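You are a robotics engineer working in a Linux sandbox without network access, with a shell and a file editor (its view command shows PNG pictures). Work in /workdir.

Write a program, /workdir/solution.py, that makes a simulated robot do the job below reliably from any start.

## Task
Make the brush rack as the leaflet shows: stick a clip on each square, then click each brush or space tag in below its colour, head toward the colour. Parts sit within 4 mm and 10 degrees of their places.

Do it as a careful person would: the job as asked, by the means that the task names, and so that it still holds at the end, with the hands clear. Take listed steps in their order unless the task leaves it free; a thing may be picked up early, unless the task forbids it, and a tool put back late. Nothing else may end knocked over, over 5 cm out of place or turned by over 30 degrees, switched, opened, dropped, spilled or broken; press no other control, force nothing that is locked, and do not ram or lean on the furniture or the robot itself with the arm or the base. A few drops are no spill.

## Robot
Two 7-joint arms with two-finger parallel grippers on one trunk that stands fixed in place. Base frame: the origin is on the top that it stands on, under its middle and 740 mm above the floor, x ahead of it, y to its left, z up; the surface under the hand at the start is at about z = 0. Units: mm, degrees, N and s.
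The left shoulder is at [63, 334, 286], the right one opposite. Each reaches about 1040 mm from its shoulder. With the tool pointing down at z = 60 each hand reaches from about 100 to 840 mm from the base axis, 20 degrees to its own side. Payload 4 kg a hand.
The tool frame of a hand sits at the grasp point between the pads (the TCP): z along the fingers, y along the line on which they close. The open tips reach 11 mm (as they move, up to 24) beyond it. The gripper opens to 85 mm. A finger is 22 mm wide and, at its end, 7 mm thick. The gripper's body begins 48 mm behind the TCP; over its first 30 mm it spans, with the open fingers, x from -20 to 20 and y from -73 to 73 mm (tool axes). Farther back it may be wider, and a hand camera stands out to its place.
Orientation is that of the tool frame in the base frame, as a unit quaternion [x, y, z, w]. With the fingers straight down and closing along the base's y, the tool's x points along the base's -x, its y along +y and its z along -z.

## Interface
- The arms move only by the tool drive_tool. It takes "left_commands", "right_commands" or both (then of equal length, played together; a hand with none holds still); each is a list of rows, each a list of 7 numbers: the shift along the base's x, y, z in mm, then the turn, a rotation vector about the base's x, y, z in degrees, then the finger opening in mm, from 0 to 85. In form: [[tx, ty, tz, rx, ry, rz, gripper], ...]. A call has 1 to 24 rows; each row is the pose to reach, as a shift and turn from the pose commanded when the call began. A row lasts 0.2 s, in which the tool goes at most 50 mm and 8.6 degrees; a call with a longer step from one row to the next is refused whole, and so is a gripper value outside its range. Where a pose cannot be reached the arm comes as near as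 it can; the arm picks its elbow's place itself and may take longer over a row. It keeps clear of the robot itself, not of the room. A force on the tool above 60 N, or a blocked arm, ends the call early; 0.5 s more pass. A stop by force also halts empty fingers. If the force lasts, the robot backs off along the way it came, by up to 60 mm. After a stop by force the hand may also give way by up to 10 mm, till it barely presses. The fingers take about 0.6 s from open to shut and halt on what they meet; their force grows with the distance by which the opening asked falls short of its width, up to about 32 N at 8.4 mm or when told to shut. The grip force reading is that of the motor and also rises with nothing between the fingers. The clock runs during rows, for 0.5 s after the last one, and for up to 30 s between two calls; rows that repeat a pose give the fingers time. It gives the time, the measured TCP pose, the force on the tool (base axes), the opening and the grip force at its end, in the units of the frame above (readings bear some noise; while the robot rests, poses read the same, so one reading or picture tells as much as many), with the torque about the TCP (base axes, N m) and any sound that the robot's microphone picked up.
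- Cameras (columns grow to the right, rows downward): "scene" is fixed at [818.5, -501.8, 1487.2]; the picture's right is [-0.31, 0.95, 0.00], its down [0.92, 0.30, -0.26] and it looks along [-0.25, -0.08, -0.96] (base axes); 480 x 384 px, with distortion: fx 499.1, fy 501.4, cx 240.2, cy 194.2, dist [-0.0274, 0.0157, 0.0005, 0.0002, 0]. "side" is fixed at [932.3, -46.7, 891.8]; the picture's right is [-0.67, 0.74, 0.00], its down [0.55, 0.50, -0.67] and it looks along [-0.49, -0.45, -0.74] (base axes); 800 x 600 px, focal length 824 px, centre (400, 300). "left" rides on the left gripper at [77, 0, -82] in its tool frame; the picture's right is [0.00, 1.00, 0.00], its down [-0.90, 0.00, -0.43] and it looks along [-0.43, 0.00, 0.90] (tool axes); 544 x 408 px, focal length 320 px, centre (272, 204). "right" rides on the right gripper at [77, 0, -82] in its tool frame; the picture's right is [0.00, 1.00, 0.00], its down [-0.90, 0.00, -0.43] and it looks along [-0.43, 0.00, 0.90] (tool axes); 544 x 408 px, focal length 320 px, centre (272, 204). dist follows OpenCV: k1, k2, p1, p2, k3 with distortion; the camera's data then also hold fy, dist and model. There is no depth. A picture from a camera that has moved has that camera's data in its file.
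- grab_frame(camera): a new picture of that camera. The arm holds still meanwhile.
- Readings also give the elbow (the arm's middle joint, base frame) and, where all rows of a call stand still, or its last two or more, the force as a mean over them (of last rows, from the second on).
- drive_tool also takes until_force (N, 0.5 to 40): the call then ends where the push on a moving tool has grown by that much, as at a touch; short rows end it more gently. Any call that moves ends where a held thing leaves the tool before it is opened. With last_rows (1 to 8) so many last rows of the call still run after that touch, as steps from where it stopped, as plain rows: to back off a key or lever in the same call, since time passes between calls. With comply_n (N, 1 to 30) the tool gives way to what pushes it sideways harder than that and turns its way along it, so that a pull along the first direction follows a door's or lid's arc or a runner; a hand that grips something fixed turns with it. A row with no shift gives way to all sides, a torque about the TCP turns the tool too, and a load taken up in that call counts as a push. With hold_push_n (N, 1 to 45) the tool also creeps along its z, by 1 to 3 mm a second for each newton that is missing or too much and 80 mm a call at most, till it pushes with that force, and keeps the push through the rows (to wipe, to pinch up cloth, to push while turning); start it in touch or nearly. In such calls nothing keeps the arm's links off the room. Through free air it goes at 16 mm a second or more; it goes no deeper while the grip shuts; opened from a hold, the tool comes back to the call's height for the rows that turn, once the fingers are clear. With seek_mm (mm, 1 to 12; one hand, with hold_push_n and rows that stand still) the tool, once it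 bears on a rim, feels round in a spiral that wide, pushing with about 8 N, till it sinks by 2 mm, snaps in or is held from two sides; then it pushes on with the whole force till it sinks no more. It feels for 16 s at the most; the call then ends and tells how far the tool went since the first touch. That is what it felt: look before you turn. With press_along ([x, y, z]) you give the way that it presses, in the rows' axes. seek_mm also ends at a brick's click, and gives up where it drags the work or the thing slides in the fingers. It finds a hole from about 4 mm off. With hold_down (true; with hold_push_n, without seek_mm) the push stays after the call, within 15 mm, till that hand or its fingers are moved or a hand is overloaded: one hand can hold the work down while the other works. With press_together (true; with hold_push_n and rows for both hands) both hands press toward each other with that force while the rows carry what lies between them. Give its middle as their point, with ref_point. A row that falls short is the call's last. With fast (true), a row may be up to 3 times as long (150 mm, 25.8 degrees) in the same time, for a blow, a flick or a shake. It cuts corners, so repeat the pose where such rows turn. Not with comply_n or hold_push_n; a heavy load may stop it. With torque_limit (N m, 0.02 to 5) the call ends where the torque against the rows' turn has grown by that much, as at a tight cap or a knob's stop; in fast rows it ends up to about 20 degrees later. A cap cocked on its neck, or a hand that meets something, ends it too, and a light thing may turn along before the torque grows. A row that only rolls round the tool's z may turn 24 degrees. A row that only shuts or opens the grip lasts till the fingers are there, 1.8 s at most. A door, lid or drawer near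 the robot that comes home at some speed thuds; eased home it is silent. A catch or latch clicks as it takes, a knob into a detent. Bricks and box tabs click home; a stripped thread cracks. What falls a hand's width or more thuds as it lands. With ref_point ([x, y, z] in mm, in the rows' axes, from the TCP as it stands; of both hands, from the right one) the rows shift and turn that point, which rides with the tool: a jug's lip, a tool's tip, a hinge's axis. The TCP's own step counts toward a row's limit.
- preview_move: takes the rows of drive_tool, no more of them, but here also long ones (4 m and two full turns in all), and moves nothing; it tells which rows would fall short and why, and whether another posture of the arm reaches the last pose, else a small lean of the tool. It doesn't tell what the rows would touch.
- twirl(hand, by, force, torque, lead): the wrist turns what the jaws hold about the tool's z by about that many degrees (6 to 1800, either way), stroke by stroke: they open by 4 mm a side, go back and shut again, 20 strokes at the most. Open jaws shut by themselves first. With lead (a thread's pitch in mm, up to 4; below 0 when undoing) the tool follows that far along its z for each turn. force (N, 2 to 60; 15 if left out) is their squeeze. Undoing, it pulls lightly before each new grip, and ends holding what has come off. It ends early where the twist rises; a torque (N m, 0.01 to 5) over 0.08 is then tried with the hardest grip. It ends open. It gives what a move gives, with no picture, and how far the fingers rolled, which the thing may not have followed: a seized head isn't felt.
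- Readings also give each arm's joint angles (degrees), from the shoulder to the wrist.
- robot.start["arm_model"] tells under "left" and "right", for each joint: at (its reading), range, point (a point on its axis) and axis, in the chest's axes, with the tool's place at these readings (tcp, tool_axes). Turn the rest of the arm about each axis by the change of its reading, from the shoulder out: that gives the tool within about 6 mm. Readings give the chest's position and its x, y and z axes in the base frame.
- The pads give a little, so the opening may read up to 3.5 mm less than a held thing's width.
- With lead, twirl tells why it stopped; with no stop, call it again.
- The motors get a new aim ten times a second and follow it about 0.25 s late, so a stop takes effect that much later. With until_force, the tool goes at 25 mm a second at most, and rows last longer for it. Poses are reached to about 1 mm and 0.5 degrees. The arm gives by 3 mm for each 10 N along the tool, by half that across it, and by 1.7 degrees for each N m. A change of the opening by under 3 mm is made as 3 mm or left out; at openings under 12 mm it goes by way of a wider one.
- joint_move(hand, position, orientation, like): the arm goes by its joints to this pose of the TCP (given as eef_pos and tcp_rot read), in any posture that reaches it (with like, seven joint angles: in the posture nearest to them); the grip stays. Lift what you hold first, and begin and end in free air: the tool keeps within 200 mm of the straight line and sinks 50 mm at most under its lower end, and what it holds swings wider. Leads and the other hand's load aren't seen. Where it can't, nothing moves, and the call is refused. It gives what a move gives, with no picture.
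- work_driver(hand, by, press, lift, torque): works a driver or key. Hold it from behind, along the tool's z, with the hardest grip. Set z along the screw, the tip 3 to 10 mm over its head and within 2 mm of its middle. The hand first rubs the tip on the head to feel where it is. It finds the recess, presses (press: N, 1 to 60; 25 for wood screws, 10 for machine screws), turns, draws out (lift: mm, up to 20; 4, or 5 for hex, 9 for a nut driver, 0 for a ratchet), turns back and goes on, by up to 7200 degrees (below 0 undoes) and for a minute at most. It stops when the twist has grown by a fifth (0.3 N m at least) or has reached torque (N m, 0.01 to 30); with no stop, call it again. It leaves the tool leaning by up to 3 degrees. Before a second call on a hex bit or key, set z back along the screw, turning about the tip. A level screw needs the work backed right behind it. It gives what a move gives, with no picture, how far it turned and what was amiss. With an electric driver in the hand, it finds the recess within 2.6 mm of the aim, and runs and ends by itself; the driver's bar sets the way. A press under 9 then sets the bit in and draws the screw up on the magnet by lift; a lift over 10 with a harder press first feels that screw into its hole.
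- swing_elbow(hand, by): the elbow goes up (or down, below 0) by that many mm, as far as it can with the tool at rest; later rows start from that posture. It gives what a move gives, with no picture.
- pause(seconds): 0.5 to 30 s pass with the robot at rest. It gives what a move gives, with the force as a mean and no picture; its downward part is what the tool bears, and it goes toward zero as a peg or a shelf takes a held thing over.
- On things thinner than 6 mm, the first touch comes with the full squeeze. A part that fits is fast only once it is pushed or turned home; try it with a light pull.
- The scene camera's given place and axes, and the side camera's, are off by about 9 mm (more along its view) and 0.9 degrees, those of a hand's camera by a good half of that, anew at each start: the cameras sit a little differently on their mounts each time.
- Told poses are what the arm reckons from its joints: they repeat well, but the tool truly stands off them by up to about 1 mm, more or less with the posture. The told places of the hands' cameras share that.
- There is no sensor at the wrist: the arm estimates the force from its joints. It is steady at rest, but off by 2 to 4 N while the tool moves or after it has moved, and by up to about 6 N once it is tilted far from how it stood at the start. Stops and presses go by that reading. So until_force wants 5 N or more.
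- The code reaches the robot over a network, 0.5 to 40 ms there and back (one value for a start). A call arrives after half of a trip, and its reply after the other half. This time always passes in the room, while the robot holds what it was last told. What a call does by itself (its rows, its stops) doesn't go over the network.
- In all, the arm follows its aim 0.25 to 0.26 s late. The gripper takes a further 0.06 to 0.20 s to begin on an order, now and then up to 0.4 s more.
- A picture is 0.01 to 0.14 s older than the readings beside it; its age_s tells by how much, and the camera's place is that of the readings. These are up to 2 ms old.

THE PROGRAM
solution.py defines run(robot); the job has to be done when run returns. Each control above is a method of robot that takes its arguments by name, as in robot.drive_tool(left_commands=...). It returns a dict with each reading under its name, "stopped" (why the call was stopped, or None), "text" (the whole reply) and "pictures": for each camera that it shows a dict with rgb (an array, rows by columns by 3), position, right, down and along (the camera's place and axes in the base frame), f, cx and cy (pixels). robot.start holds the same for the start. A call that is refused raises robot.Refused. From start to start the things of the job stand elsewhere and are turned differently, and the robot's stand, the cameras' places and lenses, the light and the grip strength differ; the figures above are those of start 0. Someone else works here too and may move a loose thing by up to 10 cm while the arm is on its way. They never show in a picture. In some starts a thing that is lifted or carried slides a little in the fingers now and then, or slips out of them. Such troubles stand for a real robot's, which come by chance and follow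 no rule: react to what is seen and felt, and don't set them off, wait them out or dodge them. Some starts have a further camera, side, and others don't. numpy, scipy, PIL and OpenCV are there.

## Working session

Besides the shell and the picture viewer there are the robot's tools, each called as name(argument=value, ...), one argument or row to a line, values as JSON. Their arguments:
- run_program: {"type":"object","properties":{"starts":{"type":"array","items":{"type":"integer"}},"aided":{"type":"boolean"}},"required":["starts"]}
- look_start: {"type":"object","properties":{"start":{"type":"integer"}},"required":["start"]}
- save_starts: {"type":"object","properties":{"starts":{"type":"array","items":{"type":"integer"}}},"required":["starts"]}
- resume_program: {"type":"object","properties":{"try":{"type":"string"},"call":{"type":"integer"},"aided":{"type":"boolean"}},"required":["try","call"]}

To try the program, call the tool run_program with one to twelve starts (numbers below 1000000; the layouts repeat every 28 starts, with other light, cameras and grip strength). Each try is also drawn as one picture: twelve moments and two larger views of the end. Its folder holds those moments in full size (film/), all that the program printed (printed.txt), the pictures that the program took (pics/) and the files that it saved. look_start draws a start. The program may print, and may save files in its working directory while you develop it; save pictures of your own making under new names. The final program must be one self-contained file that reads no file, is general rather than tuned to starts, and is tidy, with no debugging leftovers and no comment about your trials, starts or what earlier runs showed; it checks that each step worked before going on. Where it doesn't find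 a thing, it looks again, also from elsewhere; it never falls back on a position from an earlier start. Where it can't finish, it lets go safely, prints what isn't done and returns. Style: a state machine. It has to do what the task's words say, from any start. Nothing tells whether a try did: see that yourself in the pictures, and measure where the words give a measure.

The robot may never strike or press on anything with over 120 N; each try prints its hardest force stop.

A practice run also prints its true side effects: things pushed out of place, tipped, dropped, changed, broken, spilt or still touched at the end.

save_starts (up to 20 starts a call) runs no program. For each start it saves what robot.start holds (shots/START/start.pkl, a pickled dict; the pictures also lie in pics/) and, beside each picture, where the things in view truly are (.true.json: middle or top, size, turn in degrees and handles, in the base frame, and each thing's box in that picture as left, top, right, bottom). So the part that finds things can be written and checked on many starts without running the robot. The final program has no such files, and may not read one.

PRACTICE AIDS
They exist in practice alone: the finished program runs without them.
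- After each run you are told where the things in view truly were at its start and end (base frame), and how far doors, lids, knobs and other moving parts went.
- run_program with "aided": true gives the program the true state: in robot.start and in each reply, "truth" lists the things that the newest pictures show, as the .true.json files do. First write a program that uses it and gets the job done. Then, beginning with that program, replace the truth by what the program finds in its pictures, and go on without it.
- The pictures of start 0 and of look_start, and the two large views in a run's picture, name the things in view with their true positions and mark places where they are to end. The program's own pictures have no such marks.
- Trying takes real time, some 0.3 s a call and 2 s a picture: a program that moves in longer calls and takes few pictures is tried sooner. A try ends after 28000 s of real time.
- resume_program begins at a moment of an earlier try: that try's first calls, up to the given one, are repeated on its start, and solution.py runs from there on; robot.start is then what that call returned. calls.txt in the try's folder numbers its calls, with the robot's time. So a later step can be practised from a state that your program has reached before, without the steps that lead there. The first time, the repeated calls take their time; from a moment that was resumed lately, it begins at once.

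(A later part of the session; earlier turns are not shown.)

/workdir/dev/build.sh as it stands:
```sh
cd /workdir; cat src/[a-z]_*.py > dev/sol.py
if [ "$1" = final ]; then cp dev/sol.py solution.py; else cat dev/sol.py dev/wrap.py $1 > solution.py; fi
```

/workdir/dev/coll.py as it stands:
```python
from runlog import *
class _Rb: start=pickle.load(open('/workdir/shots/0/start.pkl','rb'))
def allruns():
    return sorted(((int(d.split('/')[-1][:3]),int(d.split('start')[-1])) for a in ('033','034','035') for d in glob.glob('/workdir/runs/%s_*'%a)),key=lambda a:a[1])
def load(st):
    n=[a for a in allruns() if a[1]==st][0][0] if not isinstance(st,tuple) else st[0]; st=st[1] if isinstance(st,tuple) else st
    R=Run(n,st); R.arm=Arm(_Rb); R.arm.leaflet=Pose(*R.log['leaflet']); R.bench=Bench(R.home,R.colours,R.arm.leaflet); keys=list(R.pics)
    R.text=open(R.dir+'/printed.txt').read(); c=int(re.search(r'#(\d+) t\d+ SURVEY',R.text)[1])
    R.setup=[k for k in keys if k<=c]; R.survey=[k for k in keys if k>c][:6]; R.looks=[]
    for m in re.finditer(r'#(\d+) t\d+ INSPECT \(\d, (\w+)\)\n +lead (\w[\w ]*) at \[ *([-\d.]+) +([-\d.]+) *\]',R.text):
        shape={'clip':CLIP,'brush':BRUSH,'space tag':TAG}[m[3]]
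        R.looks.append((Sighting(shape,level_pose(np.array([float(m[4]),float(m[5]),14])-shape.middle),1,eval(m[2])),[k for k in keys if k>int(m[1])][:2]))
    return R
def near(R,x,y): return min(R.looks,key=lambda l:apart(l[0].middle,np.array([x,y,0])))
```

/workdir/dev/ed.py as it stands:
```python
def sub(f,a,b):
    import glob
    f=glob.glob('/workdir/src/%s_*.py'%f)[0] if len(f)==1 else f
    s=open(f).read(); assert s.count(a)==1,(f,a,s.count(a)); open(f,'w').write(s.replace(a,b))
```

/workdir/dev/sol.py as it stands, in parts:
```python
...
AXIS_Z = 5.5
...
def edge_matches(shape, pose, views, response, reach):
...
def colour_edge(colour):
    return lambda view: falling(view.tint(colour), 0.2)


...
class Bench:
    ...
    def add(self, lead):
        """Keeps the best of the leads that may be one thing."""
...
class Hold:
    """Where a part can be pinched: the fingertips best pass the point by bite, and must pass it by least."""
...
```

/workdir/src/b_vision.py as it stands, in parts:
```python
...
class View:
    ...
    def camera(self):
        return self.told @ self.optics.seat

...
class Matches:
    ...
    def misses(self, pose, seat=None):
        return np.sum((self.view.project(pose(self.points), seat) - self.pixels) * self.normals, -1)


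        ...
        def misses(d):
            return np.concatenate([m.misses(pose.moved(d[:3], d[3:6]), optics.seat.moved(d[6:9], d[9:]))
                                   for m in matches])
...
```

```bash
cd /workdir && cat src/g_job.py; cat dev/wrap.py
```

```text
# ---------------------------------------------------------------- the state machine

class State(Enum):
    MAKE_ROOM = auto()
    FIND_FRAME = auto()
    CHOOSE = auto()
    SURVEY = auto()
    INSPECT = auto()
    GRASP = auto()
    SET_ASIDE = auto()
    PLACE = auto()
    FASTEN = auto()
    RECOVER = auto()
    SEARCH = auto()
    REVIEW = auto()
    FINISH = auto()
    DONE = auto()


@dataclass(eq=False)
class Step:
    """One part to make fast: the clip of a slot (colour None), or the brush or tag of its colour."""
    slot: int
    colour: int
    looks: int = 0
    surveys: int = 0
    grasps: int = 0
    fruitless: list = field(default_factory=list)  # the grasps that didn't bring the part to the rack
    clicked: bool = False

    @property
    def key(self):
        return self.slot, self.colour

    def __str__(self):
        return f"the {'clip' if self.colour is None else 'brush or tag'} of square {self.slot + 1}"


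FRAME_SEARCH = [(260, -305), (370, -215), (260, -450), (430, -360), (395, -70)]  # from the shoulder
REST = (370, -260, -35)  # from the shoulder
CALIBRATION_VIEWS = [(0, 260, -25, 0), (-40, 230, -10, -45), (0, 250, 0, -120), (60, 200, 0, 135), (-60, 170, 10, 50)]
# Each survey has its distance and its aims in the frame's axes: a quick one, a close one and a wide one.
SURVEYS = [(335, [(-60, -380), (130, -370), (130, -120), (140, 130), (140, 390), (-80, 340)]),
           (230, [(x, y * np.sign(x)) for x in (-60, 140) for y in range(-400, 401, 200)]),
           (335, [(-120, -470), (180, -460), (200, -150), (200, 160), (180, 470), (-110, 430)])]
MAX_LOOKS, MAX_GRASPS, MAX_REVIEWS, MAX_MISHAPS = 45, 16, 3, 120
PLACE_TOLERANCE, TURN_TOLERANCE = {CLIP: 2.6, BRUSH: 3.3, TAG: 3.3}, 7.0
TACK_FORCE, STICK_FORCE, CLICK_FORCE = 5.0, 26.0, 46.0
CLICK_X = 15.0  # where the fingertips push a part home, just clear of the prongs
CHANNEL_Z = 2.5  # the floor of a clip's channel


class RackBuilder:
    """Each state has a method of its name, which does that state's work and gives the next state."""

    def __init__(self, robot):
        self.robot, self.arm, self.bench = robot, Arm(robot), None
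        self.steps = [Step(slot, None) for slot in range(SLOTS)] + [Step(slot, slot) for slot in range(SLOTS)]
        self.step = self.part = self.views = self.plan = None
        self.mishaps = self.reviews = 0
        self.troubles = []  # the places of mishaps that are still to be searched

    def run(self):
        state = State.MAKE_ROOM
        while state is not State.DONE:
            try:
                state = getattr(self, state.name.lower())()
            except (Mishap, self.robot.Refused) as mishap:
                print(f"{state.name.lower()}, {self.step or 'setting up'}: {mishap}")
                self.mishaps += 1
                state = State.RECOVER if self.mishaps < MAX_MISHAPS else State.FINISH

    # ---- looking

    def look(self, point, distance, lean=0.0, spin=0.0, side=0.0):
        """A picture of this point, with the tool as nearly in the given attitude as reach and room allow."""
        arm = self.arm
        opening = 0 if arm.holding else WIDE_OPEN
        changes = product((0, -10, 10, -20, 20), np.arange(-60, 61, 2.5), (0, 30, 60, -40))
        for aside, inward, farther in sorted(changes, key=lambda c: 3 * abs(c[0]) + abs(c[1]) + abs(c[2]) / 2):
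            rotation = arm.attitude(point, side + aside, lean + inward, spin)
            tool = Pose(rotation, point - rotation @ CAMERA(Z * (distance + farther)))
            if arm.lift(tool, opening) < 1 and arm.reaches(tool):
                arm.travel(tool, opening)
                return arm.view()
        raise Mishap("the place can't be looked at")

    def look_from_both_sides(self, point, distance, lean):
        return [self.look(point, distance, lean, side=side) for side in (-20, 20)]

    def overlook(self, point, distance=335, closely=False):
        """Notes the parts round this point."""
        point = flat(point) + Z * MAT_Z
        self.bench.note(self.look(point, distance, CAMERA_DOWN + 5))
        if closely and self.step.colour is None:
            self.bench.comb(self.look_from_both_sides(point, 250, -10), point)

    def view_rack(self, pose_of_tool, refound=False):
        """A picture from pose_of_tool() with the fingers shut; follows the frame if it has been moved."""
        bench = self.bench
        self.arm.travel(pose_of_tool(), 0)
        view = self.arm.view()
        frame = track_frame(view, bench.frame)
        if not frame and not refound:
            self.refind_frame()
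            return self.view_rack(pose_of_tool, refound=True)
        bench.frame = frame or bench.frame
        return view

    def refind_frame(self):
        bench = self.bench
        for aside in (0, -130, 130):
            view = self.look(bench.frame((-50, aside, 0)), 370, CAMERA_DOWN, 30)
            frame = track_frame(view, bench.frame) or refind_frame(view, bench.frame, bench.colours)
            if frame:
                bench.frame = frame
                return
        raise Mishap("the frame can't be found")

    # ---- the places on the rack

    def target(self, step):
        """Where the step's part is let go."""
        in_channel = step.colour is not None and not step.clicked
        return self.bench.frame @ level_pose(SQUARES[step.slot] + Z * CHANNEL_Z * in_channel)

    def finger_over(self, place):
        """The pose of shut fingers, broadside to the row, with their tips at this place in the frame's axes."""
        return self.bench.frame @ Pose(turn(Z * -90) @ DOWN, place + Z * tip_depth(0))

    def verify(self, step, shape):
        """The step's part in the frame's axes if it lies as it should; else None, with a lead to it."""
        bench, square = self.bench, SQUARES[step.slot]
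        view = self.view_rack(lambda: self.finger_over(square + (CLICK_X / 2, 5, 55)))
        due = Sighting(shape, bench.frame @ level_pose(square), 1, step.colour)
        if shape is CLIP:
            part = fit_clip([view], due.pose.p, 6, (BOARD_Z,), UPRIGHT)
            part = part if part.score > STILL_THERE[CLIP] else None
        else:
            part = bench.follow([view], due, (5, 5, 0, 0, 0, 5))
        gauge = box((0, BRUSH.middle[0]), (0,), (0,))
        for yaw in SYMMETRIES[shape] if part else ():
            pose = part.pose @ level_pose((0, 0, 0), yaw)
            if (apart(pose(gauge), due.pose(gauge)).max() < PLACE_TOLERANCE[shape]
                    and pose.near(due.pose, np.inf, TURN_TOLERANCE)):
                return replace(part, pose=bench.frame.inverse() @ pose)
        bench.add(replace(part or due, score=1))
        return None

    def press_on(self, part, place, force, enough=lambda: False):
        """Presses with shut fingers on a part at this place, both in the frame's axes."""
        under = part.cloud[abs(part.cloud[:, 0] - place[0]) < 8]
        tool = self.finger_over(flat(place) + Z * (under[:, 2].max() + 2.5))
        self.arm.travel(tool, 0)
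        pressed = self.arm.lower(tool) < 2 and self.arm.press(force, enough)
        self.arm.rise()
        if not pressed:
            raise Mishap("the fingers didn't meet the part where it was seen")

    # ---- states

    def make_room(self):
        """The left hand isn't needed and moves off; the right one draws away from the leaflet."""
        way = max(230 - self.robot.start["left_eef_pos"][1], 0)
        rows = [[0, y, 0, 0, 0, 0, WIDE_OPEN] for y in np.linspace(0, way, 2 + int(way / ROW_SHIFT))[1:].tolist()]
        self.robot.drive_tool(left_commands=rows)
        self.arm.drive(line(self.arm.pose, self.arm.pose.moved((60, 0, 40)), ROW_SHIFT))
        return State.FIND_FRAME

    def find_frame(self):
        """Finds the frame by its row of colours, and calibrates the hand camera on it."""
        arm = self.arm
        for aim in FRAME_SEARCH * 2:
            arm.optics = Optics()
            wide = self.look(flat(arm.shoulder) + (*aim, MAT_Z), 380, CAMERA_DOWN)
            spots = [place for place, _ in colour_spots(wide)]
            if len(spots) < 3:
                continue
            middle = np.median(spots, 0)
            first, second = sorted(spots, key=lambda spot: apart(spot, middle))[:2]
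            across = (heading(second - first) - heading(middle - arm.shoulder)) % 180 - 90
            view = self.look(middle, 350, CAMERA_DOWN, across)
            found = discover_frame(view)
            if found:
                arm.optics.white = board_white(view, found[0])
                wide, view = (View(tinted.picture, arm.optics, WIDE_OPEN) for tinted in (wide, view))
                found = discover_frame(view)
            if not found:
                continue
            frame, colours = found
            views = [self.look(frame((-50, aside, 0)), *attitude) for aside, *attitude in CALIBRATION_VIEWS]
            frame = calibrate(arm.optics, views, frame, colours)
            if frame:
                arm.leaflet = find_leaflet([wide, view, *views], frame)
                self.bench = Bench(frame, colours, arm.leaflet)
                return State.CHOOSE
        return State.FINISH

    def choose(self):
        """The next step in the leaflet's order: clips, then brushes, then tags."""
        def turn_in_leaflet(step):
            lead = bench.best_lead(step.colour)
            return step.colour is not None, lead is not None and lead.shape is TAG

        bench = self.bench
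        due = [step for step in self.steps if step.key not in bench.fitted
               and step.looks < MAX_LOOKS and step.grasps < MAX_GRASPS
               and (step.surveys < len(SURVEYS) or bench.best_lead(step.colour))
               and (step.colour is None or (step.slot, None) in bench.fitted)]
        self.part = self.plan = None
        if self.troubles:
            return State.SEARCH
        if not due:
            return State.REVIEW if self.reviews < MAX_REVIEWS else State.FINISH
        step = self.step = min(due, key=turn_in_leaflet)
        lead = bench.best_lead(step.colour)
        return State.INSPECT if lead and (step.surveys or lead.score > LIKELY[lead.shape]) else State.SURVEY

    def survey(self):
        """Looks all round the frame, from other places each time."""
        distance, aims = SURVEYS[self.step.surveys]
        self.step.surveys += 1
        for aim in aims:
            self.overlook(self.bench.home((*aim, 0)), distance, closely=self.step.surveys > 1)
        return State.CHOOSE

    def inspect(self):
        """Looks closely at the best lead from two sides, at another slant each time."""
        bench, lead = self.bench, self.bench.best_lead(self.step.colour)
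        distance, lean = 180 if lead.shape is CLIP else 205, (0, -10, 10)[self.step.looks % 3]
        self.step.looks += 1
        bench.leads = [other for other in bench.leads if other is not lead]
        self.views = self.look_from_both_sides(lead.middle, distance, lean)
        self.part = bench.examine(self.views, lead)
        if not self.part:
            bench.doubts.append(lead)
            if lead.score > CLEAR[lead.shape]:
                self.overlook(lead.middle)
            return State.CHOOSE
        bench.forget(self.part)
        if apart(self.part.middle, lead.middle) > 30:
            bench.add(self.part)
            return State.CHOOSE
        return State.GRASP

    def grasp(self):
        """Takes the part, after a last look from just above it."""
        arm, bench, step, part = self.arm, self.bench, self.step, self.part
        step.grasps += 1
        plan = self.plan = plan_grasp(arm, bench, part, self.views, self.target(step), step.fruitless)
        if not plan:
            bench.doubts.append(part)
            raise Mishap("the fingers can't get at the part")
        step.fruitless.append(plan)
        arm.travel(plan.hover, plan.opening)
        latest = bench.follow([arm.view()], part, (3, 3, 0, 0, 0, 3))
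        if not latest or not latest.pose.near(part.pose, 3, 5):
            raise Mishap("the part isn't where it was")
        short = arm.lower(plan.tool)
        if short > 3:
            raise Mishap("the fingers met something on their way down")
        if arm.reply["stopped"]:
            arm.drive([arm.pose.moved(Z * 2)])
        arm.grip(0)
        if abs(arm.width - plan.hold.width) > (2.5 if plan.direct else 5):
            bench.doubts.append(part)
            raise Mishap("the fingers didn't close on the part as they should")
        if plan.direct:
            step.fruitless.pop()
        plan.held = squared_up(arm.measured.inverse() @ part.pose, plan.hold)
        arm.load = plan.held(part.shape.points)
        arm.rise()
        return State.PLACE if plan.direct else State.SET_ASIDE

    def set_aside(self):
        """Lays a part that isn't held well enough on a free spot, to be taken afresh."""
        arm, plan = self.arm, self.plan
        tool = plan_berth(arm, self.bench, plan) or plan.tool
        arm.travel(tool, 0)
        arm.lower(tool)
        self.bench.add(replace(self.part, pose=arm.pose @ plan.held, score=1))
        arm.let_go()
        return State.CHOOSE

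    def place(self):
        """Sets a clip on its square, or lays a brush or tag into its clip."""
        def tool():
            pose = placing(arm, plan, self.target(self.step))
            if not pose:
                raise Mishap("the square is out of reach")
            return pose

        arm, plan = self.arm, self.plan
        toward_colours = self.bench.frame.R @ ((0, 0, 0) if plan.shape is CLIP else (-25, 0, 65))
        view = self.view_rack(lambda: tool().moved(toward_colours))
        if plan.shape is not CLIP:
            seen = refine(plan.shape, view.tool @ plan.held, [view], colour_edge(self.bench.colours[self.step.colour]),
                          (14, 8, 4, 3, 2), (3, 3, 1, 3, 3, 3))
            if not seen.near(view.tool @ plan.held, 12, 14):
                raise Mishap("the part has turned in the fingers")
            arm.travel(tool(), 0)
        arm.snapped = False
        if arm.lower(tool().moved(Z * (1.5 if plan.shape is CLIP else -0.5))) > 6:
            raise Mishap("the part met something over its place")
        if plan.shape is CLIP:
            arm.press(TACK_FORCE)
        arm.let_go()
        return State.FASTEN

    def fasten(self):
        """Clicks a brush or tag home, presses the clip's pad on, and checks the result."""
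        arm, bench, step, shape = self.arm, self.bench, self.step, self.part.shape
        part = self.verify(step, shape)
        if not part:
            raise Mishap("the part doesn't lie in its place")
        clip = part if shape is CLIP else bench.fitted[step.slot, None]
        if shape is not CLIP and not arm.snapped:
            self.press_on(part, clip.pose.p + X * CLICK_X, CLICK_FORCE, lambda: arm.snapped)
        step.clicked |= arm.snapped
        self.press_on(clip, clip.pose.p, STICK_FORCE)
        if shape is not CLIP and not step.clicked:
            raise Mishap("the part didn't click in")
        part = self.verify(step, shape)
        if not part:
            raise Mishap("the part moved under the press")
        bench.fitted[step.key] = part
        return State.CHOOSE

    def recover(self):
        """Frees the hand after a mishap."""
        arm = self.arm
        if not self.bench:
            return State.FIND_FRAME
        if self.part:
            self.troubles.append(arm.pose(Z * tip_depth(arm.width)) if self.plan else self.part.middle)
        if arm.holding:
            return State.SET_ASIDE
        arm.load = None
        if arm.opening == 0 and arm.width > 3:
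            arm.let_go()
        return State.CHOOSE

    def search(self):
        """Looks at what lies round the place of a mishap."""
        self.overlook(self.troubles.pop(), closely=True)
        return State.CHOOSE

    def review(self):
        """Looks over the finished slots once more."""
        self.reviews += 1
        fitted = self.bench.fitted
        faulty = [step for step in self.steps if step.colour is not None and step.key in fitted
                  and not self.verify(step, fitted[step.key].shape)]
        for step in faulty:
            del fitted[step.key]
        return State.CHOOSE if faulty else State.FINISH

    def finish(self):
        """Puts down whatever is held, lifts the hand clear and tells what isn't done."""
        arm = self.arm
        try:
            if arm.holding:
                arm.lower(arm.pose.moved(-Z * arm.pose(arm.load)[:, 2].min()))
                arm.let_go()
            arm.load = None
            arm.travel(Pose(DOWN, arm.shoulder + REST), WIDE_OPEN)
        except (Mishap, self.robot.Refused) as mishap:
            print(f"finish: {mishap}")
        missing = [str(step) for step in self.steps if not self.bench or step.key not in self.bench.fitted]
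        print("Not done: " + ", ".join(missing) if missing else "The rack is complete.")
        return State.DONE


def run(robot):
    RackBuilder(robot).run()


# ================= development wrapper =================
import pickle as _pk, time as _time, traceback as _tb
np.set_printoptions(precision=1, suppress=True, linewidth=220)
class Spy:
    def __init__(s, r):
        s.r=r; s.start=r.start; s.Refused=r.Refused; s.n=0; s.last=r.start; s.job=None; s.T=[dict(t) for t in r.start.get('truth',[])]; s.calls=[]; s.spent={}; s.inhand=None; s.where={}
    def watch(s,r):
        if not r.get('truth') or 'right_eef_pos' not in r: return
        T=[t for t in r['truth'] if 'centre' in t]
        tool=Pose(Rotation.from_quat(r['right_tcp_rot']).as_matrix(),np.array(r['right_eef_pos']))
        t=min(T,key=lambda t:np.linalg.norm(np.array(t['centre'])-tool(Z*20))+(0 if s.job and s.job.plan and s.job.plan.shape.name in t['name'] else 1000))
        if s.job and s.job.arm.load is not None and s.job.step.colour!=7:
            now=(tool.inverse()(t['centre']),t['tilt'],angle(tool.R@Z,-Z))
            if s.inhand is None: s.inhand=s.pre
            if s.inhand is not None and (np.linalg.norm(now[0]-s.inhand[0])>2 or (abs(now[1]-s.inhand[1])>2 and abs(now[2]-s.inhand[2])<1.5)):
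                print('     #%d SLID'%s.n,now[0]-s.inhand[0],'tilt',s.inhand[1],'->',now[1],'w',r['right_gripper_width']); s.inhand=now
        else: s.inhand=None; s.pre=(tool.inverse()(t['centre']),t['tilt'],angle(tool.R@Z,-Z))
    def __getattr__(s,name):
        def f(**k):
            s.n+=1; t0=_time.time()
            try: r=getattr(s.r,name)(**k)
            except s.Refused as e: print('     #%d REFUSED'%s.n,name,e,k); raise
            s.last=r; s.spent[name]=s.spent.get(name,0)+round(_time.time()-t0,2); s.watch(r)
            if name=='grab_frame': r['pictures'][k['camera']]['n']=s.n
            ex=[x[:170] for x in r['text'].split('\n') if not x.startswith(('left_','right_','chest','time','right joints','left joints','hardest','stops so'))]
            if ex and name!='grab_frame': print('     #%d'%s.n,ex,'F',r.get('right_contact_force'),'w',r.get('right_gripper_width'),r.get('right_eef_pos'))
            if (name=='joint_move' or name=='drive_tool' and 'right_commands' in k) and s.job:
                s.calls.append((s.n,np.array(k['position']) if 'position' in k else s.job.arm.pose.p+k['right_commands'][-1][:3],len(k.get('right_commands',[])),r['right_eef_pos'],r['right_contact_force'],r['right_gripper_width'],r['stopped'],r['right_joint angles'],r.get('truth'),r['right_tcp_rot'],s.job.arm.load is not None))
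            return r
        return f
def _desc(p):
    return '%s at %s head %.0f tilt %.0f z %.1f s %.2f'%(p.shape.name,p.middle[:2],heading(p.pose.R@X),p.pose.tilt,p.pose.p[2],p.score) if p else 'None'
def _true(spy,p):
    T=[t for t in spy.last.get('truth') or [] if 'centre' in t and 'frame' not in t['name']]
    if not T: return ''
    t=min(T,key=lambda t:np.linalg.norm(np.array(t['centre'])-p)); return '| true %s %s yaw %s tilt %s'%(t['name'].split()[-1],t['centre'],t['yaw'],t['tilt'])
def _relstate(T):
    f=[t for t in T if 'frame' in t['name']][0]
    th=np.radians(f['yaw']-90); M=np.array([[np.cos(th),np.sin(th)],[-np.sin(th),np.cos(th)]]); out=[]
    for t in T:
        if t is f or 'centre' not in t: continue
        d=M@(np.array(t['centre'][:2])-f['centre'][:2])
        out.append((t['name'].split()[-1],round((d[1]+157.5)/45),round(float(d[0]),1),round(float((d[1]+180)%45-22.5),1),t['centre'][2],(t['yaw']-f['yaw']+90)%360-90,t['tilt']))
    return f,sorted(out)
def _judge(rel):
    bad=[]; want={'clip':(-22,24),'brush':(-4.3,29),'tag':(-9,23)}
    for n,slot,x,y,z,yaw,tilt in rel:
        if n not in want: continue
        if n=='clip': yaw=(yaw+90)%180-90
        if np.hypot(x-want[n][0],y)>3.2 or abs(yaw)>6 or tilt>6 or abs(z-want[n][1])>0.6 or not 0<=slot<8: bad.append((n,slot,x,y,z,yaw,tilt))
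    return 'n=%d bad=%s'%(len(rel),bad)
def _audit(job,spy):
    arm,F=job.arm,job.bench.frame
    def state():
        job.look(F((0,0,0)),330,-20,30); spy.grab_frame(camera='scene'); arm.drive([arm.pose]); return _relstate(spy.last['truth'])
    f,before=state(); print('BEFORE',before); print('AUDIT before',_judge(before))
    if not TILT: return
    tool=F@Pose(turn(Z*-90)@DOWN,np.array([-111,0,41.8-17])); arm.travel(tool,30); arm.lower(tool); arm.grip(0)
    piv=F((119,0,-9))-arm.pose.p; ey=F.R@Y; p0=arm.pose
    for sgn in (1,-1):
        piv=F((119,0,-9))-np.array(spy.last['right_eef_pos'])
        arm.reply=spy.drive_tool(right_commands=[[0,0,0,*map(float,sgn*ey*58*i/24),0] for i in range(1,25)],ref_point=piv.tolist()); arm.reply=spy.pause(seconds=1)
    arm.pose=arm.measured; arm.grip(30); arm.rise()
    f,after=state(); print('AUDIT after',_judge(after))
TILT=True
def run(robot):
    spy=Spy(robot); job=spy.job=RackBuilder(spy); t00=_time.time(); rec=[]
    def wrap(name):
        m=getattr(job,name)
        def f():
            if name!='choose': print('#%d t%.0f %s %s'%(spy.n,spy.last.get('time_s') or job.arm.reply['time_s'],name.upper(),job.step.key if job.step else ''))
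            lead=job.bench.best_lead(job.step.colour) if name=='inspect' else None
            try: return m()
            finally:
                if name=='inspect':
                    print('     lead',_desc(lead),'->',_desc(job.part),_true(spy,(job.part or lead).middle))
                if name=='grasp' and job.plan:
                    g=job.plan; print('     hold',[h is g.hold for h in HOLDS[g.shape]].index(True),'direct' if g.direct else 'rough',job.arm.posture(g.tool).round(),'room %.0f'%job.arm.leaflet_room(job.arm.posture(g.tool)),'lean %.0f'%angle(g.tool.R@Z,-Z),'askew',np.degrees(np.arcsin((job.part.pose.R@g.hold.axis@g.tool.R)[[0,2]])),'w',job.arm.width,'pred',(job.arm.pose@g.held)(g.shape.middle),'%.0f'%(job.arm.pose@g.held).tilt,_true(spy,(job.arm.pose@g.held)(g.shape.middle)))
                if name=='survey': print('     leads',' '.join('%s%s:%.2f'%(l.shape.name[0],'' if l.colour is None else l.colour,l.score) for l in sorted(job.bench.leads,key=lambda l:-l.score)))
        setattr(job,name,f)
    for st in State:
        if st is not State.DONE: wrap(st.name.lower())
    v0=job.verify
    def verify(step,shape):
        p=v0(step,shape)
        print('     #%d verify'%spy.n,'%s head %.1f tilt %.1f s %.2f'%(p.pose.p-SQUARES[step.slot],heading(p.pose.R@X),p.pose.tilt,p.score) if p else 'FAILED '+_desc(job.bench.best_lead(step.colour)))
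        return p
    job.verify=verify
    try:
        job.run()
        print('SUMMARY calls %d sim %.0f s real %.0f s mishaps %d fitted %d'%(spy.n,job.arm.reply['time_s'],_time.time()-t00,job.mishaps,len(job.bench.fitted) if job.bench else -1))
        print('SPENT',{k:round(v) for k,v in spy.spent.items()})
        if 'truth' in robot.start: _audit(job,spy)
    except Exception: print('CRASH',_tb.format_exc())
    o,b=job.arm.optics,job.bench
    _pk.dump(dict(seat=(o.seat.R,o.seat.p),white=o.white,colours=b and b.colours,frame=b and (b.frame.R,b.frame.p),home=b and (b.home.R,b.home.p),leaflet=job.arm.leaflet and (job.arm.leaflet.R,job.arm.leaflet.p),calls=spy.calls),open('log.pkl','wb'))
    print(' '*3000)
```

```bash
cd /workdir && sh dev/build.sh && cd dev && cat t5.py && (time OMP_NUM_THREADS=1 timeout 560 python t5.py 2>&1 | tail -40 | cut -c1-200)
```

```text
from coll import *
import time
from multiprocessing import Pool
def job(a):
    R=load(a); b=R.bench; arm=R.arm; out=[]
    for k in R.survey: b.note(R.view(k))
    T=np.array([t['centre'] for t in R.truth(R.survey[0]) if 'clip' in t['name']])
    cl=sorted([l for l in b.leads if l.colour is None],key=lambda l:-l.score)
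    out.append(' '.join('%s%.2f'%('' if apart(T,l.middle).min()<10 else 'F',l.score) for l in cl))
    keep=list(b.leads); n=0
    for lead,ks in R.looks:
        V=[R.view(k) for k in ks]; part=b.examine(V,lead)
        if not part:
            if lead.colour is not None or apart(T,lead.middle).min()<10: out.append('LOST %s %s'%(lead.shape.name,lead.middle))
            continue
        d='%s %s tilt %.0f s %.2f'%(part.shape.name,part.middle.round(),part.pose.tilt,part.score)
        if part.colour is None and apart(T,part.middle).min()>3: out.append('FALSE '+d+' zone %s'%b.may_hold(part.middle)); continue
        b.leads=list(keep); b.forget(part); t=time.time(); arm.pose=V[1].tool
        g=plan_grasp(arm,b,part,V,b.frame@level_pose(SQUARES[part.colour or 0]),[])
        if not g: out.append('NONE '+d+' %.1fs'%(time.time()-t))
        elif not g.direct:
            h=[h is g.hold for h in HOLDS[g.shape]].index(True); lean=angle(g.tool.R@Z,-Z); be=plan_berth(arm,b,g)
            if h or lean>22 or be is None: out.append(d+' h%d lean %.0f j %s askew %s bite %.1f -> tilt %.0f berth %s %.1fs'%(h,lean,arm.posture(g.tool).round(),np.degrees(np.arcsin((part.pose.R@g.hold.axis@g.tool.R)[[0,2]])).round(),24.3-g.held(g.hold.point)[2],(righting(g)[0]@g.held).tilt,be is not None,time.time()-t))
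    print('==',a[1],'\n   '.join(out),flush=True)
if __name__=='__main__':
    cv2.setNumThreads(1); sel=list(map(int,sys.argv[1:]))
    Pool(2).map(job,[a for a in allruns() if not sel or a[1] in sel],1)
   brush [  345. -1079.    13.] tilt 37 s 0.92 h4 lean 35 j [-59.  77.   0.  31.  31.  49. -68.] askew [ -6. -17.] bite 10.7 -> tilt 17 berth True 2.9s
== 17 0.74 0.71 0.70 0.64 0.59 0.57 0.49 0.44 F0.31 F0.30 F0.25 F0.25
   clip [ 555. -651.   11.] tilt 30 s 0.54 h0 lean 22 j [-25.  67.   0.  47.  15.  83. -75.] askew [-2. 10.] bite 5.1 -> tilt 0 berth True 6.2s
   brush [ 506. -989.   14.] tilt 0 s 0.96 h4 lean 20 j [-62.  72.   0.  34.  -5.  55.  16.] askew [-0. -0.] bite 5.3 -> tilt 5 berth True 1.9s
   brush [  186. -1059.    10.] tilt 6 s 0.98 h0 lean 25 j [-73.  71.   0.  40.  26.  61. -78.] askew [ 1. -3.] bite 4.7 -> tilt 0 berth True 2.5s
== 19 0.72 0.70 0.69 0.63 0.53 0.51 0.48 0.46 F0.46 F0.28 F0.27 F0.26 F0.25 F0.24 F0.24
   brush [ 227. -281.   14.] tilt 0 s 0.97 h1 lean 5 j [ 16.  29.   0. 141.  -0.  15.  -1.] askew [0. 0.] bite 6.3 -> tilt 0 berth True 1.3s
   clip [ 554. -814.   10.] tilt 21 s 0.50 h1 lean 16 j [-51.  68.   0.  43. -17.  69.  73.] askew [-0.  2.] bite 4.3 -> tilt 0 berth True 5.9s
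   space tag [ 530. -948.   14.] tilt 0 s 0.92 h0 lean 40 j [-70.  83.   0.  19. -41.  78.  95.] askew [-0.  0.] bite 2.8 -> tilt 0 berth True 1.7s
   brush [  314. -1054.    14.] tilt 0 s 0.97 h4 lean 10 j [-74.  72.   0.  30.   1.  68.  -7.] askew [-0. -0.] bite 5.3 -> tilt 0 berth True 2.0s
== 18 0.68 0.68 0.62 0.59 0.55 0.47 0.45 0.42 F0.37 F0.30
   brush [ 230. -271.   14.] tilt 0 s 0.99 h1 lean 5 j [  8.  29.   0. 142.  -9.  14. -17.] askew [-0.  0.] bite 6.3 -> tilt 0 berth True 1.4s
   clip [ 560. -575.   11.] tilt 16 s 0.51 h1 lean 14 j [-23.  59.   0.  63.   6.  71.  67.] askew [-0. -2.] bite 4.6 -> tilt 0 berth True 7.0s
   clip [ 555. -776.   10.] tilt 25 s 0.58 h0 lean 25 j [-31.  67.   0.  49.  27.  68. -67.] askew [-3.  9.] bite 5.1 -> tilt 6 berth True 6.1s
== 21 0.70 0.68 0.64 0.57 0.57 0.55 0.51 0.45 F0.31
   brush [  531. -1033.    14.] tilt 0 s 0.89 h1 lean 20 j [-50.  73.   0.  31.  13.  60. -40.] askew [ 0. -0.] bite 6.3 -> tilt 0 berth True 1.3s
   space tag [  375. -1089.    12.] tilt 19 s 0.94 h4 lean 50 j [-51.  74.   0.  48.  64.  47. -93.] askew [-0.  0.] bite 2.3 -> tilt 14 berth True 1.8s
   brush [  200. -1096.    11.] tilt 174 s 1.00 h0 lean 35 j [-87.  67.   0.  56. -38.  35.  66.] askew [-0.  0.] bite 4.3 -> tilt 145 berth True 6.2s
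== 20 0.67 0.66 0.48 0.48 0.44 0.41 0.39 0.32 F0.31 F0.30
   clip [ 558. -357.   11.] tilt 18 s 0.46 h1 lean 18 j [ -3.  56.   0.  72.   0.  70. -34.] askew [0. 1.] bite 4.4 -> tilt 0 berth True 8.5s
   brush [  262. -1073.    14.] tilt 33 s 0.93 h4 lean 21 j [-82.  68.   0.  44. -11.  50.  16.] askew [ 0. -1.] bite 5.4 -> tilt 8 berth True 2.0s
== 23 0.66 0.65 0.65 0.64 0.60 0.55 0.55 0.45 F0.27 F0.26 F0.26 F0.24 F0.23
   brush [ 560. -467.    6.] tilt 0 s 0.92 h4 lean 0 j [-9. 45.  0. 94.  0. 41. 12.] askew [-0.  0.] bite 5.3 -> tilt 0 berth True 3.3s
   clip [ 559. -666.    6.] tilt 0 s 0.49 h1 lean 0 j [-34.  56.   0.  71.   0.  54.  36.] askew [15. -0.] bite 4.4 -> tilt 0 berth True 3.3s
   clip [  462. -1051.    14.] tilt 0 s 0.50 h1 lean 20 j [-61.  77.   0.  23.  -0.  60.   0.] askew [ 0. -0.] bite 4.4 -> tilt 5 berth True 1.4s
   brush [  252. -1071.    14.] tilt 0 s 0.96 h1 lean 11 j [-83.  75.   0.  26. -10.  73.  84.] askew [ 1. -5.] bite 5.9 -> tilt 0 berth True 2.5s
== 22 0.64 0.58 0.56 0.48 0.44 0.42 0.42 F0.31 0.30 F0.28 F0.23 F0.23 F0.23 F0.23
   space tag [ 189. -348.   10.] tilt 31 s 0.83 h3 lean 25 j [ -0.  35.   0. 140.  -1.  30.  -0.] askew [-0. -0.] bite 2.4 -> tilt 11 berth True 2.1s
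   clip [ 550. -618.   10.] tilt 23 s 0.45 h3 lean 10 j [-34.  48.   0.  90. -10.  34.  44.] askew [ 0. -1.] bite 3.3 -> tilt 8 berth True 6.3s
   space tag [ 528. -978.   14.] tilt 0 s 0.94 h0 lean 25 j [-45.  75.   0.  30.  24.  64. -68.] askew [-0.  0.] bite 3.2 -> tilt 0 berth True 1.3s
   brush [  416. -1060.    14.] tilt 0 s 0.84 h0 lean 25 j [-60.  78.   0.  23.  14.  58. -34.] askew [-0. -0.] bite 3.2 -> tilt 0 berth True 1.3s
   brush [  243. -1062.    14.] tilt 0 s 0.93 h1 lean 5 j [-72.  74.   0.  28.  -1.  74. -77.] askew [0. 5.] bite 6.9 -> tilt 0 berth True 2.3s
== 26 0.68 0.64 0.64 0.60 0.59 0.56 0.50 0.47 F0.31 F0.30
   space tag [ 221. -306.   14.] tilt 0 s 0.96 h0 lean 35 j [ 59.  41.   0. 141.  40.  33.  -2.] askew [-0.  0.] bite 2.9 -> tilt 0 berth True 1.7s
   brush [ 520. -982.   14.] tilt 0 s 0.90 h0 lean 25 j [-50.  77.   0.  24.  19.  61. -49.] askew [0. 0.] bite 3.2 -> tilt 0 berth True 1.4s
   space tag [  404. -1046.    14.] tilt 0 s 0.96 h3 lean 30 j [-69.  63.   0.  61. -17.  29.  29.] askew [0. 0.] bite 0.8 -> tilt 5 berth True 1.9s
== 27 0.64 0.61 0.60 0.60 0.58 0.58 0.58 0.57 F0.24 F0.23 F0.23
   brush [ 193. -408.   10.] tilt 6 s 0.94 h0 lean 30 j [-16.  40.   0. 140.  18.  31.   0.] askew [-1. -2.] bite 4.7 -> tilt 0 berth True 1.5s
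   space tag [ 468. -975.   14.] tilt 0 s 0.93 h3 lean 30 j [-61.  58.   0.  71. -14.  21.  22.] askew [0. 0.] bite 0.8 -> tilt 5 berth True 2.2s
   brush [  324. -1077.    14.] tilt 0 s 0.96 h1 lean 25 j [-84.  77.   0.  24. -25.  73.  80.] askew [ 0. -0.] bite 6.3 -> tilt 0 berth True 1.6s
real	8m6.334s
user	15m37.881s
sys	0m3.965s
```

View /workdir/start0/pics/000_side.png

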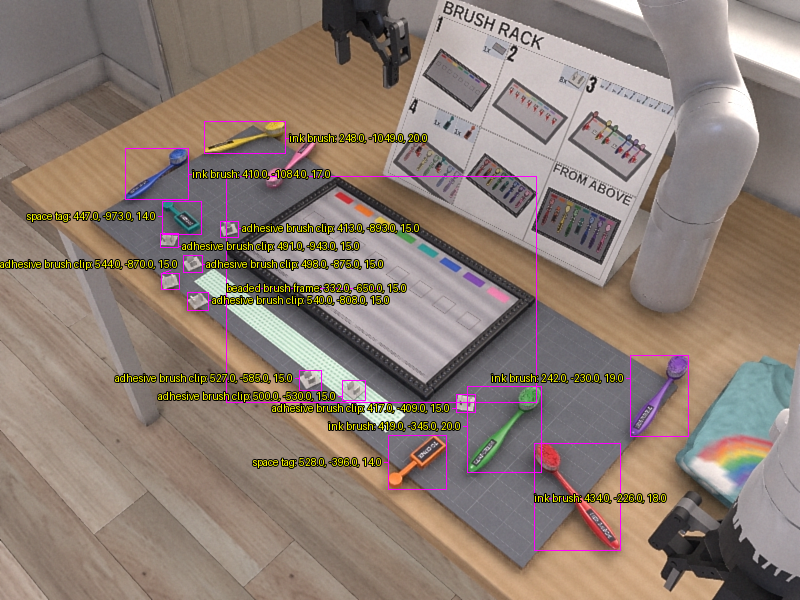

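```bash
cd /workdir/dev && (OMP_NUM_THREADS=1 nohup python t5.py 0 1 2 3 4 5 6 7 8 9 10 11 12 13 14 15 16 > t5.out 2>&1 &) ; cd /workdir; awk 'length>120{print FILENAME": "FNR": "length}' src/*.py; python - <<'E'
import re,ast
src=open('/workdir/dev/sol.py').read()
t=ast.parse(src)
names=set()
for n in ast.walk(t):
    if isinstance(n,(ast.FunctionDef,ast.ClassDef)): names.add(n.name)
    if isinstance(n,ast.Name) and isinstance(n.ctx,ast.Store): names.add(n.id)
    if isinstance(n,ast.Attribute) and isinstance(n.ctx,ast.Store): names.add(n.attr)
    if isinstance(n,ast.alias): names.add(n.asname or n.name)
    if isinstance(n,ast.arg): names.add(n.arg)
for n in sorted(names):
    c=len(re.findall(r'\b'+re.escape(n)+r'\b',src))
    if c<2: print(n,c)
E
python -m pyflakes dev/sol.py 2>&1 | head
```

```text
src/c_parts.py: 206: 121
src/f_plan.py: 24: 121
__call__ 1
__matmul__ 1
__str__ 1
choose 1
fasten 1
find_frame 1
inspect 1
make_room 1
recover 1
review 1
search 1
set_aside 1
python3.13: No module named pyflakes
```

```bash
cd /workdir/dev && cat ed.py && python - <<'E'
from ed import sub
sub('c','''    on_edge = [m.weights * (abs(m.misses(pose)) < 1.2) for m in edge_matches(shape, pose, views, colour_edge(colour), 2)]
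''','''    matches = edge_matches(shape, pose, views, colour_edge(colour), 2)
    on_edge = [m.weights * (abs(m.misses(pose)) < 1.2) for m in matches]
''')
sub('f','''          Hold((34, 0, AXIS_Z), Z, 11, 4, -4, 5), *(Hold((34.3, y, AXIS_Z), X, 43.3, 0, -1.8, 20) for y in (-7.3, 7.3))]}''',
'''          Hold((34, 0, AXIS_Z), Z, 11, 4, -4, 5),
          Hold((34.3, -7.3, AXIS_Z), X, 43.3, 0, -1.8, 20), Hold((34.3, 7.3, AXIS_Z), X, 43.3, 0, -1.8, 20)]}''')
sub('a','''"""Builds the brush rack: a clip on every square, then every brush and tag clicked in below its colour."""
''','''"""Builds the brush rack: a clip on every square, then every brush and tag clicked in below its colour.

The right arm does the work and finds everything with its own camera. The states of RackBuilder are:

    MAKE_ROOM -> FIND_FRAME -> CHOOSE
    CHOOSE -> SURVEY -> CHOOSE                               the next part hasn't been seen yet
    CHOOSE -> INSPECT -> GRASP -> PLACE -> FASTEN -> CHOOSE  one part onto the rack
                         GRASP -> SET_ASIDE -> CHOOSE        a part that lay badly is laid flat first
    any mishap -> RECOVER -> CHOOSE -> SEARCH -> CHOOSE
    CHOOSE -> REVIEW -> FINISH -> DONE
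"""
''')
E
cd /workdir; sh dev/build.sh; sleep 420; grep -c == dev/t5.out; grep -E "NONE|LOST|FALSE|berth False" dev/t5.out
```

```text
def sub(f,a,b):
    import glob
    f=glob.glob('/workdir/src/%s_*.py'%f)[0] if len(f)==1 else f
    s=open(f).read(); assert s.count(a)==1,(f,a,s.count(a)); open(f,'w').write(s.replace(a,b))
17
```

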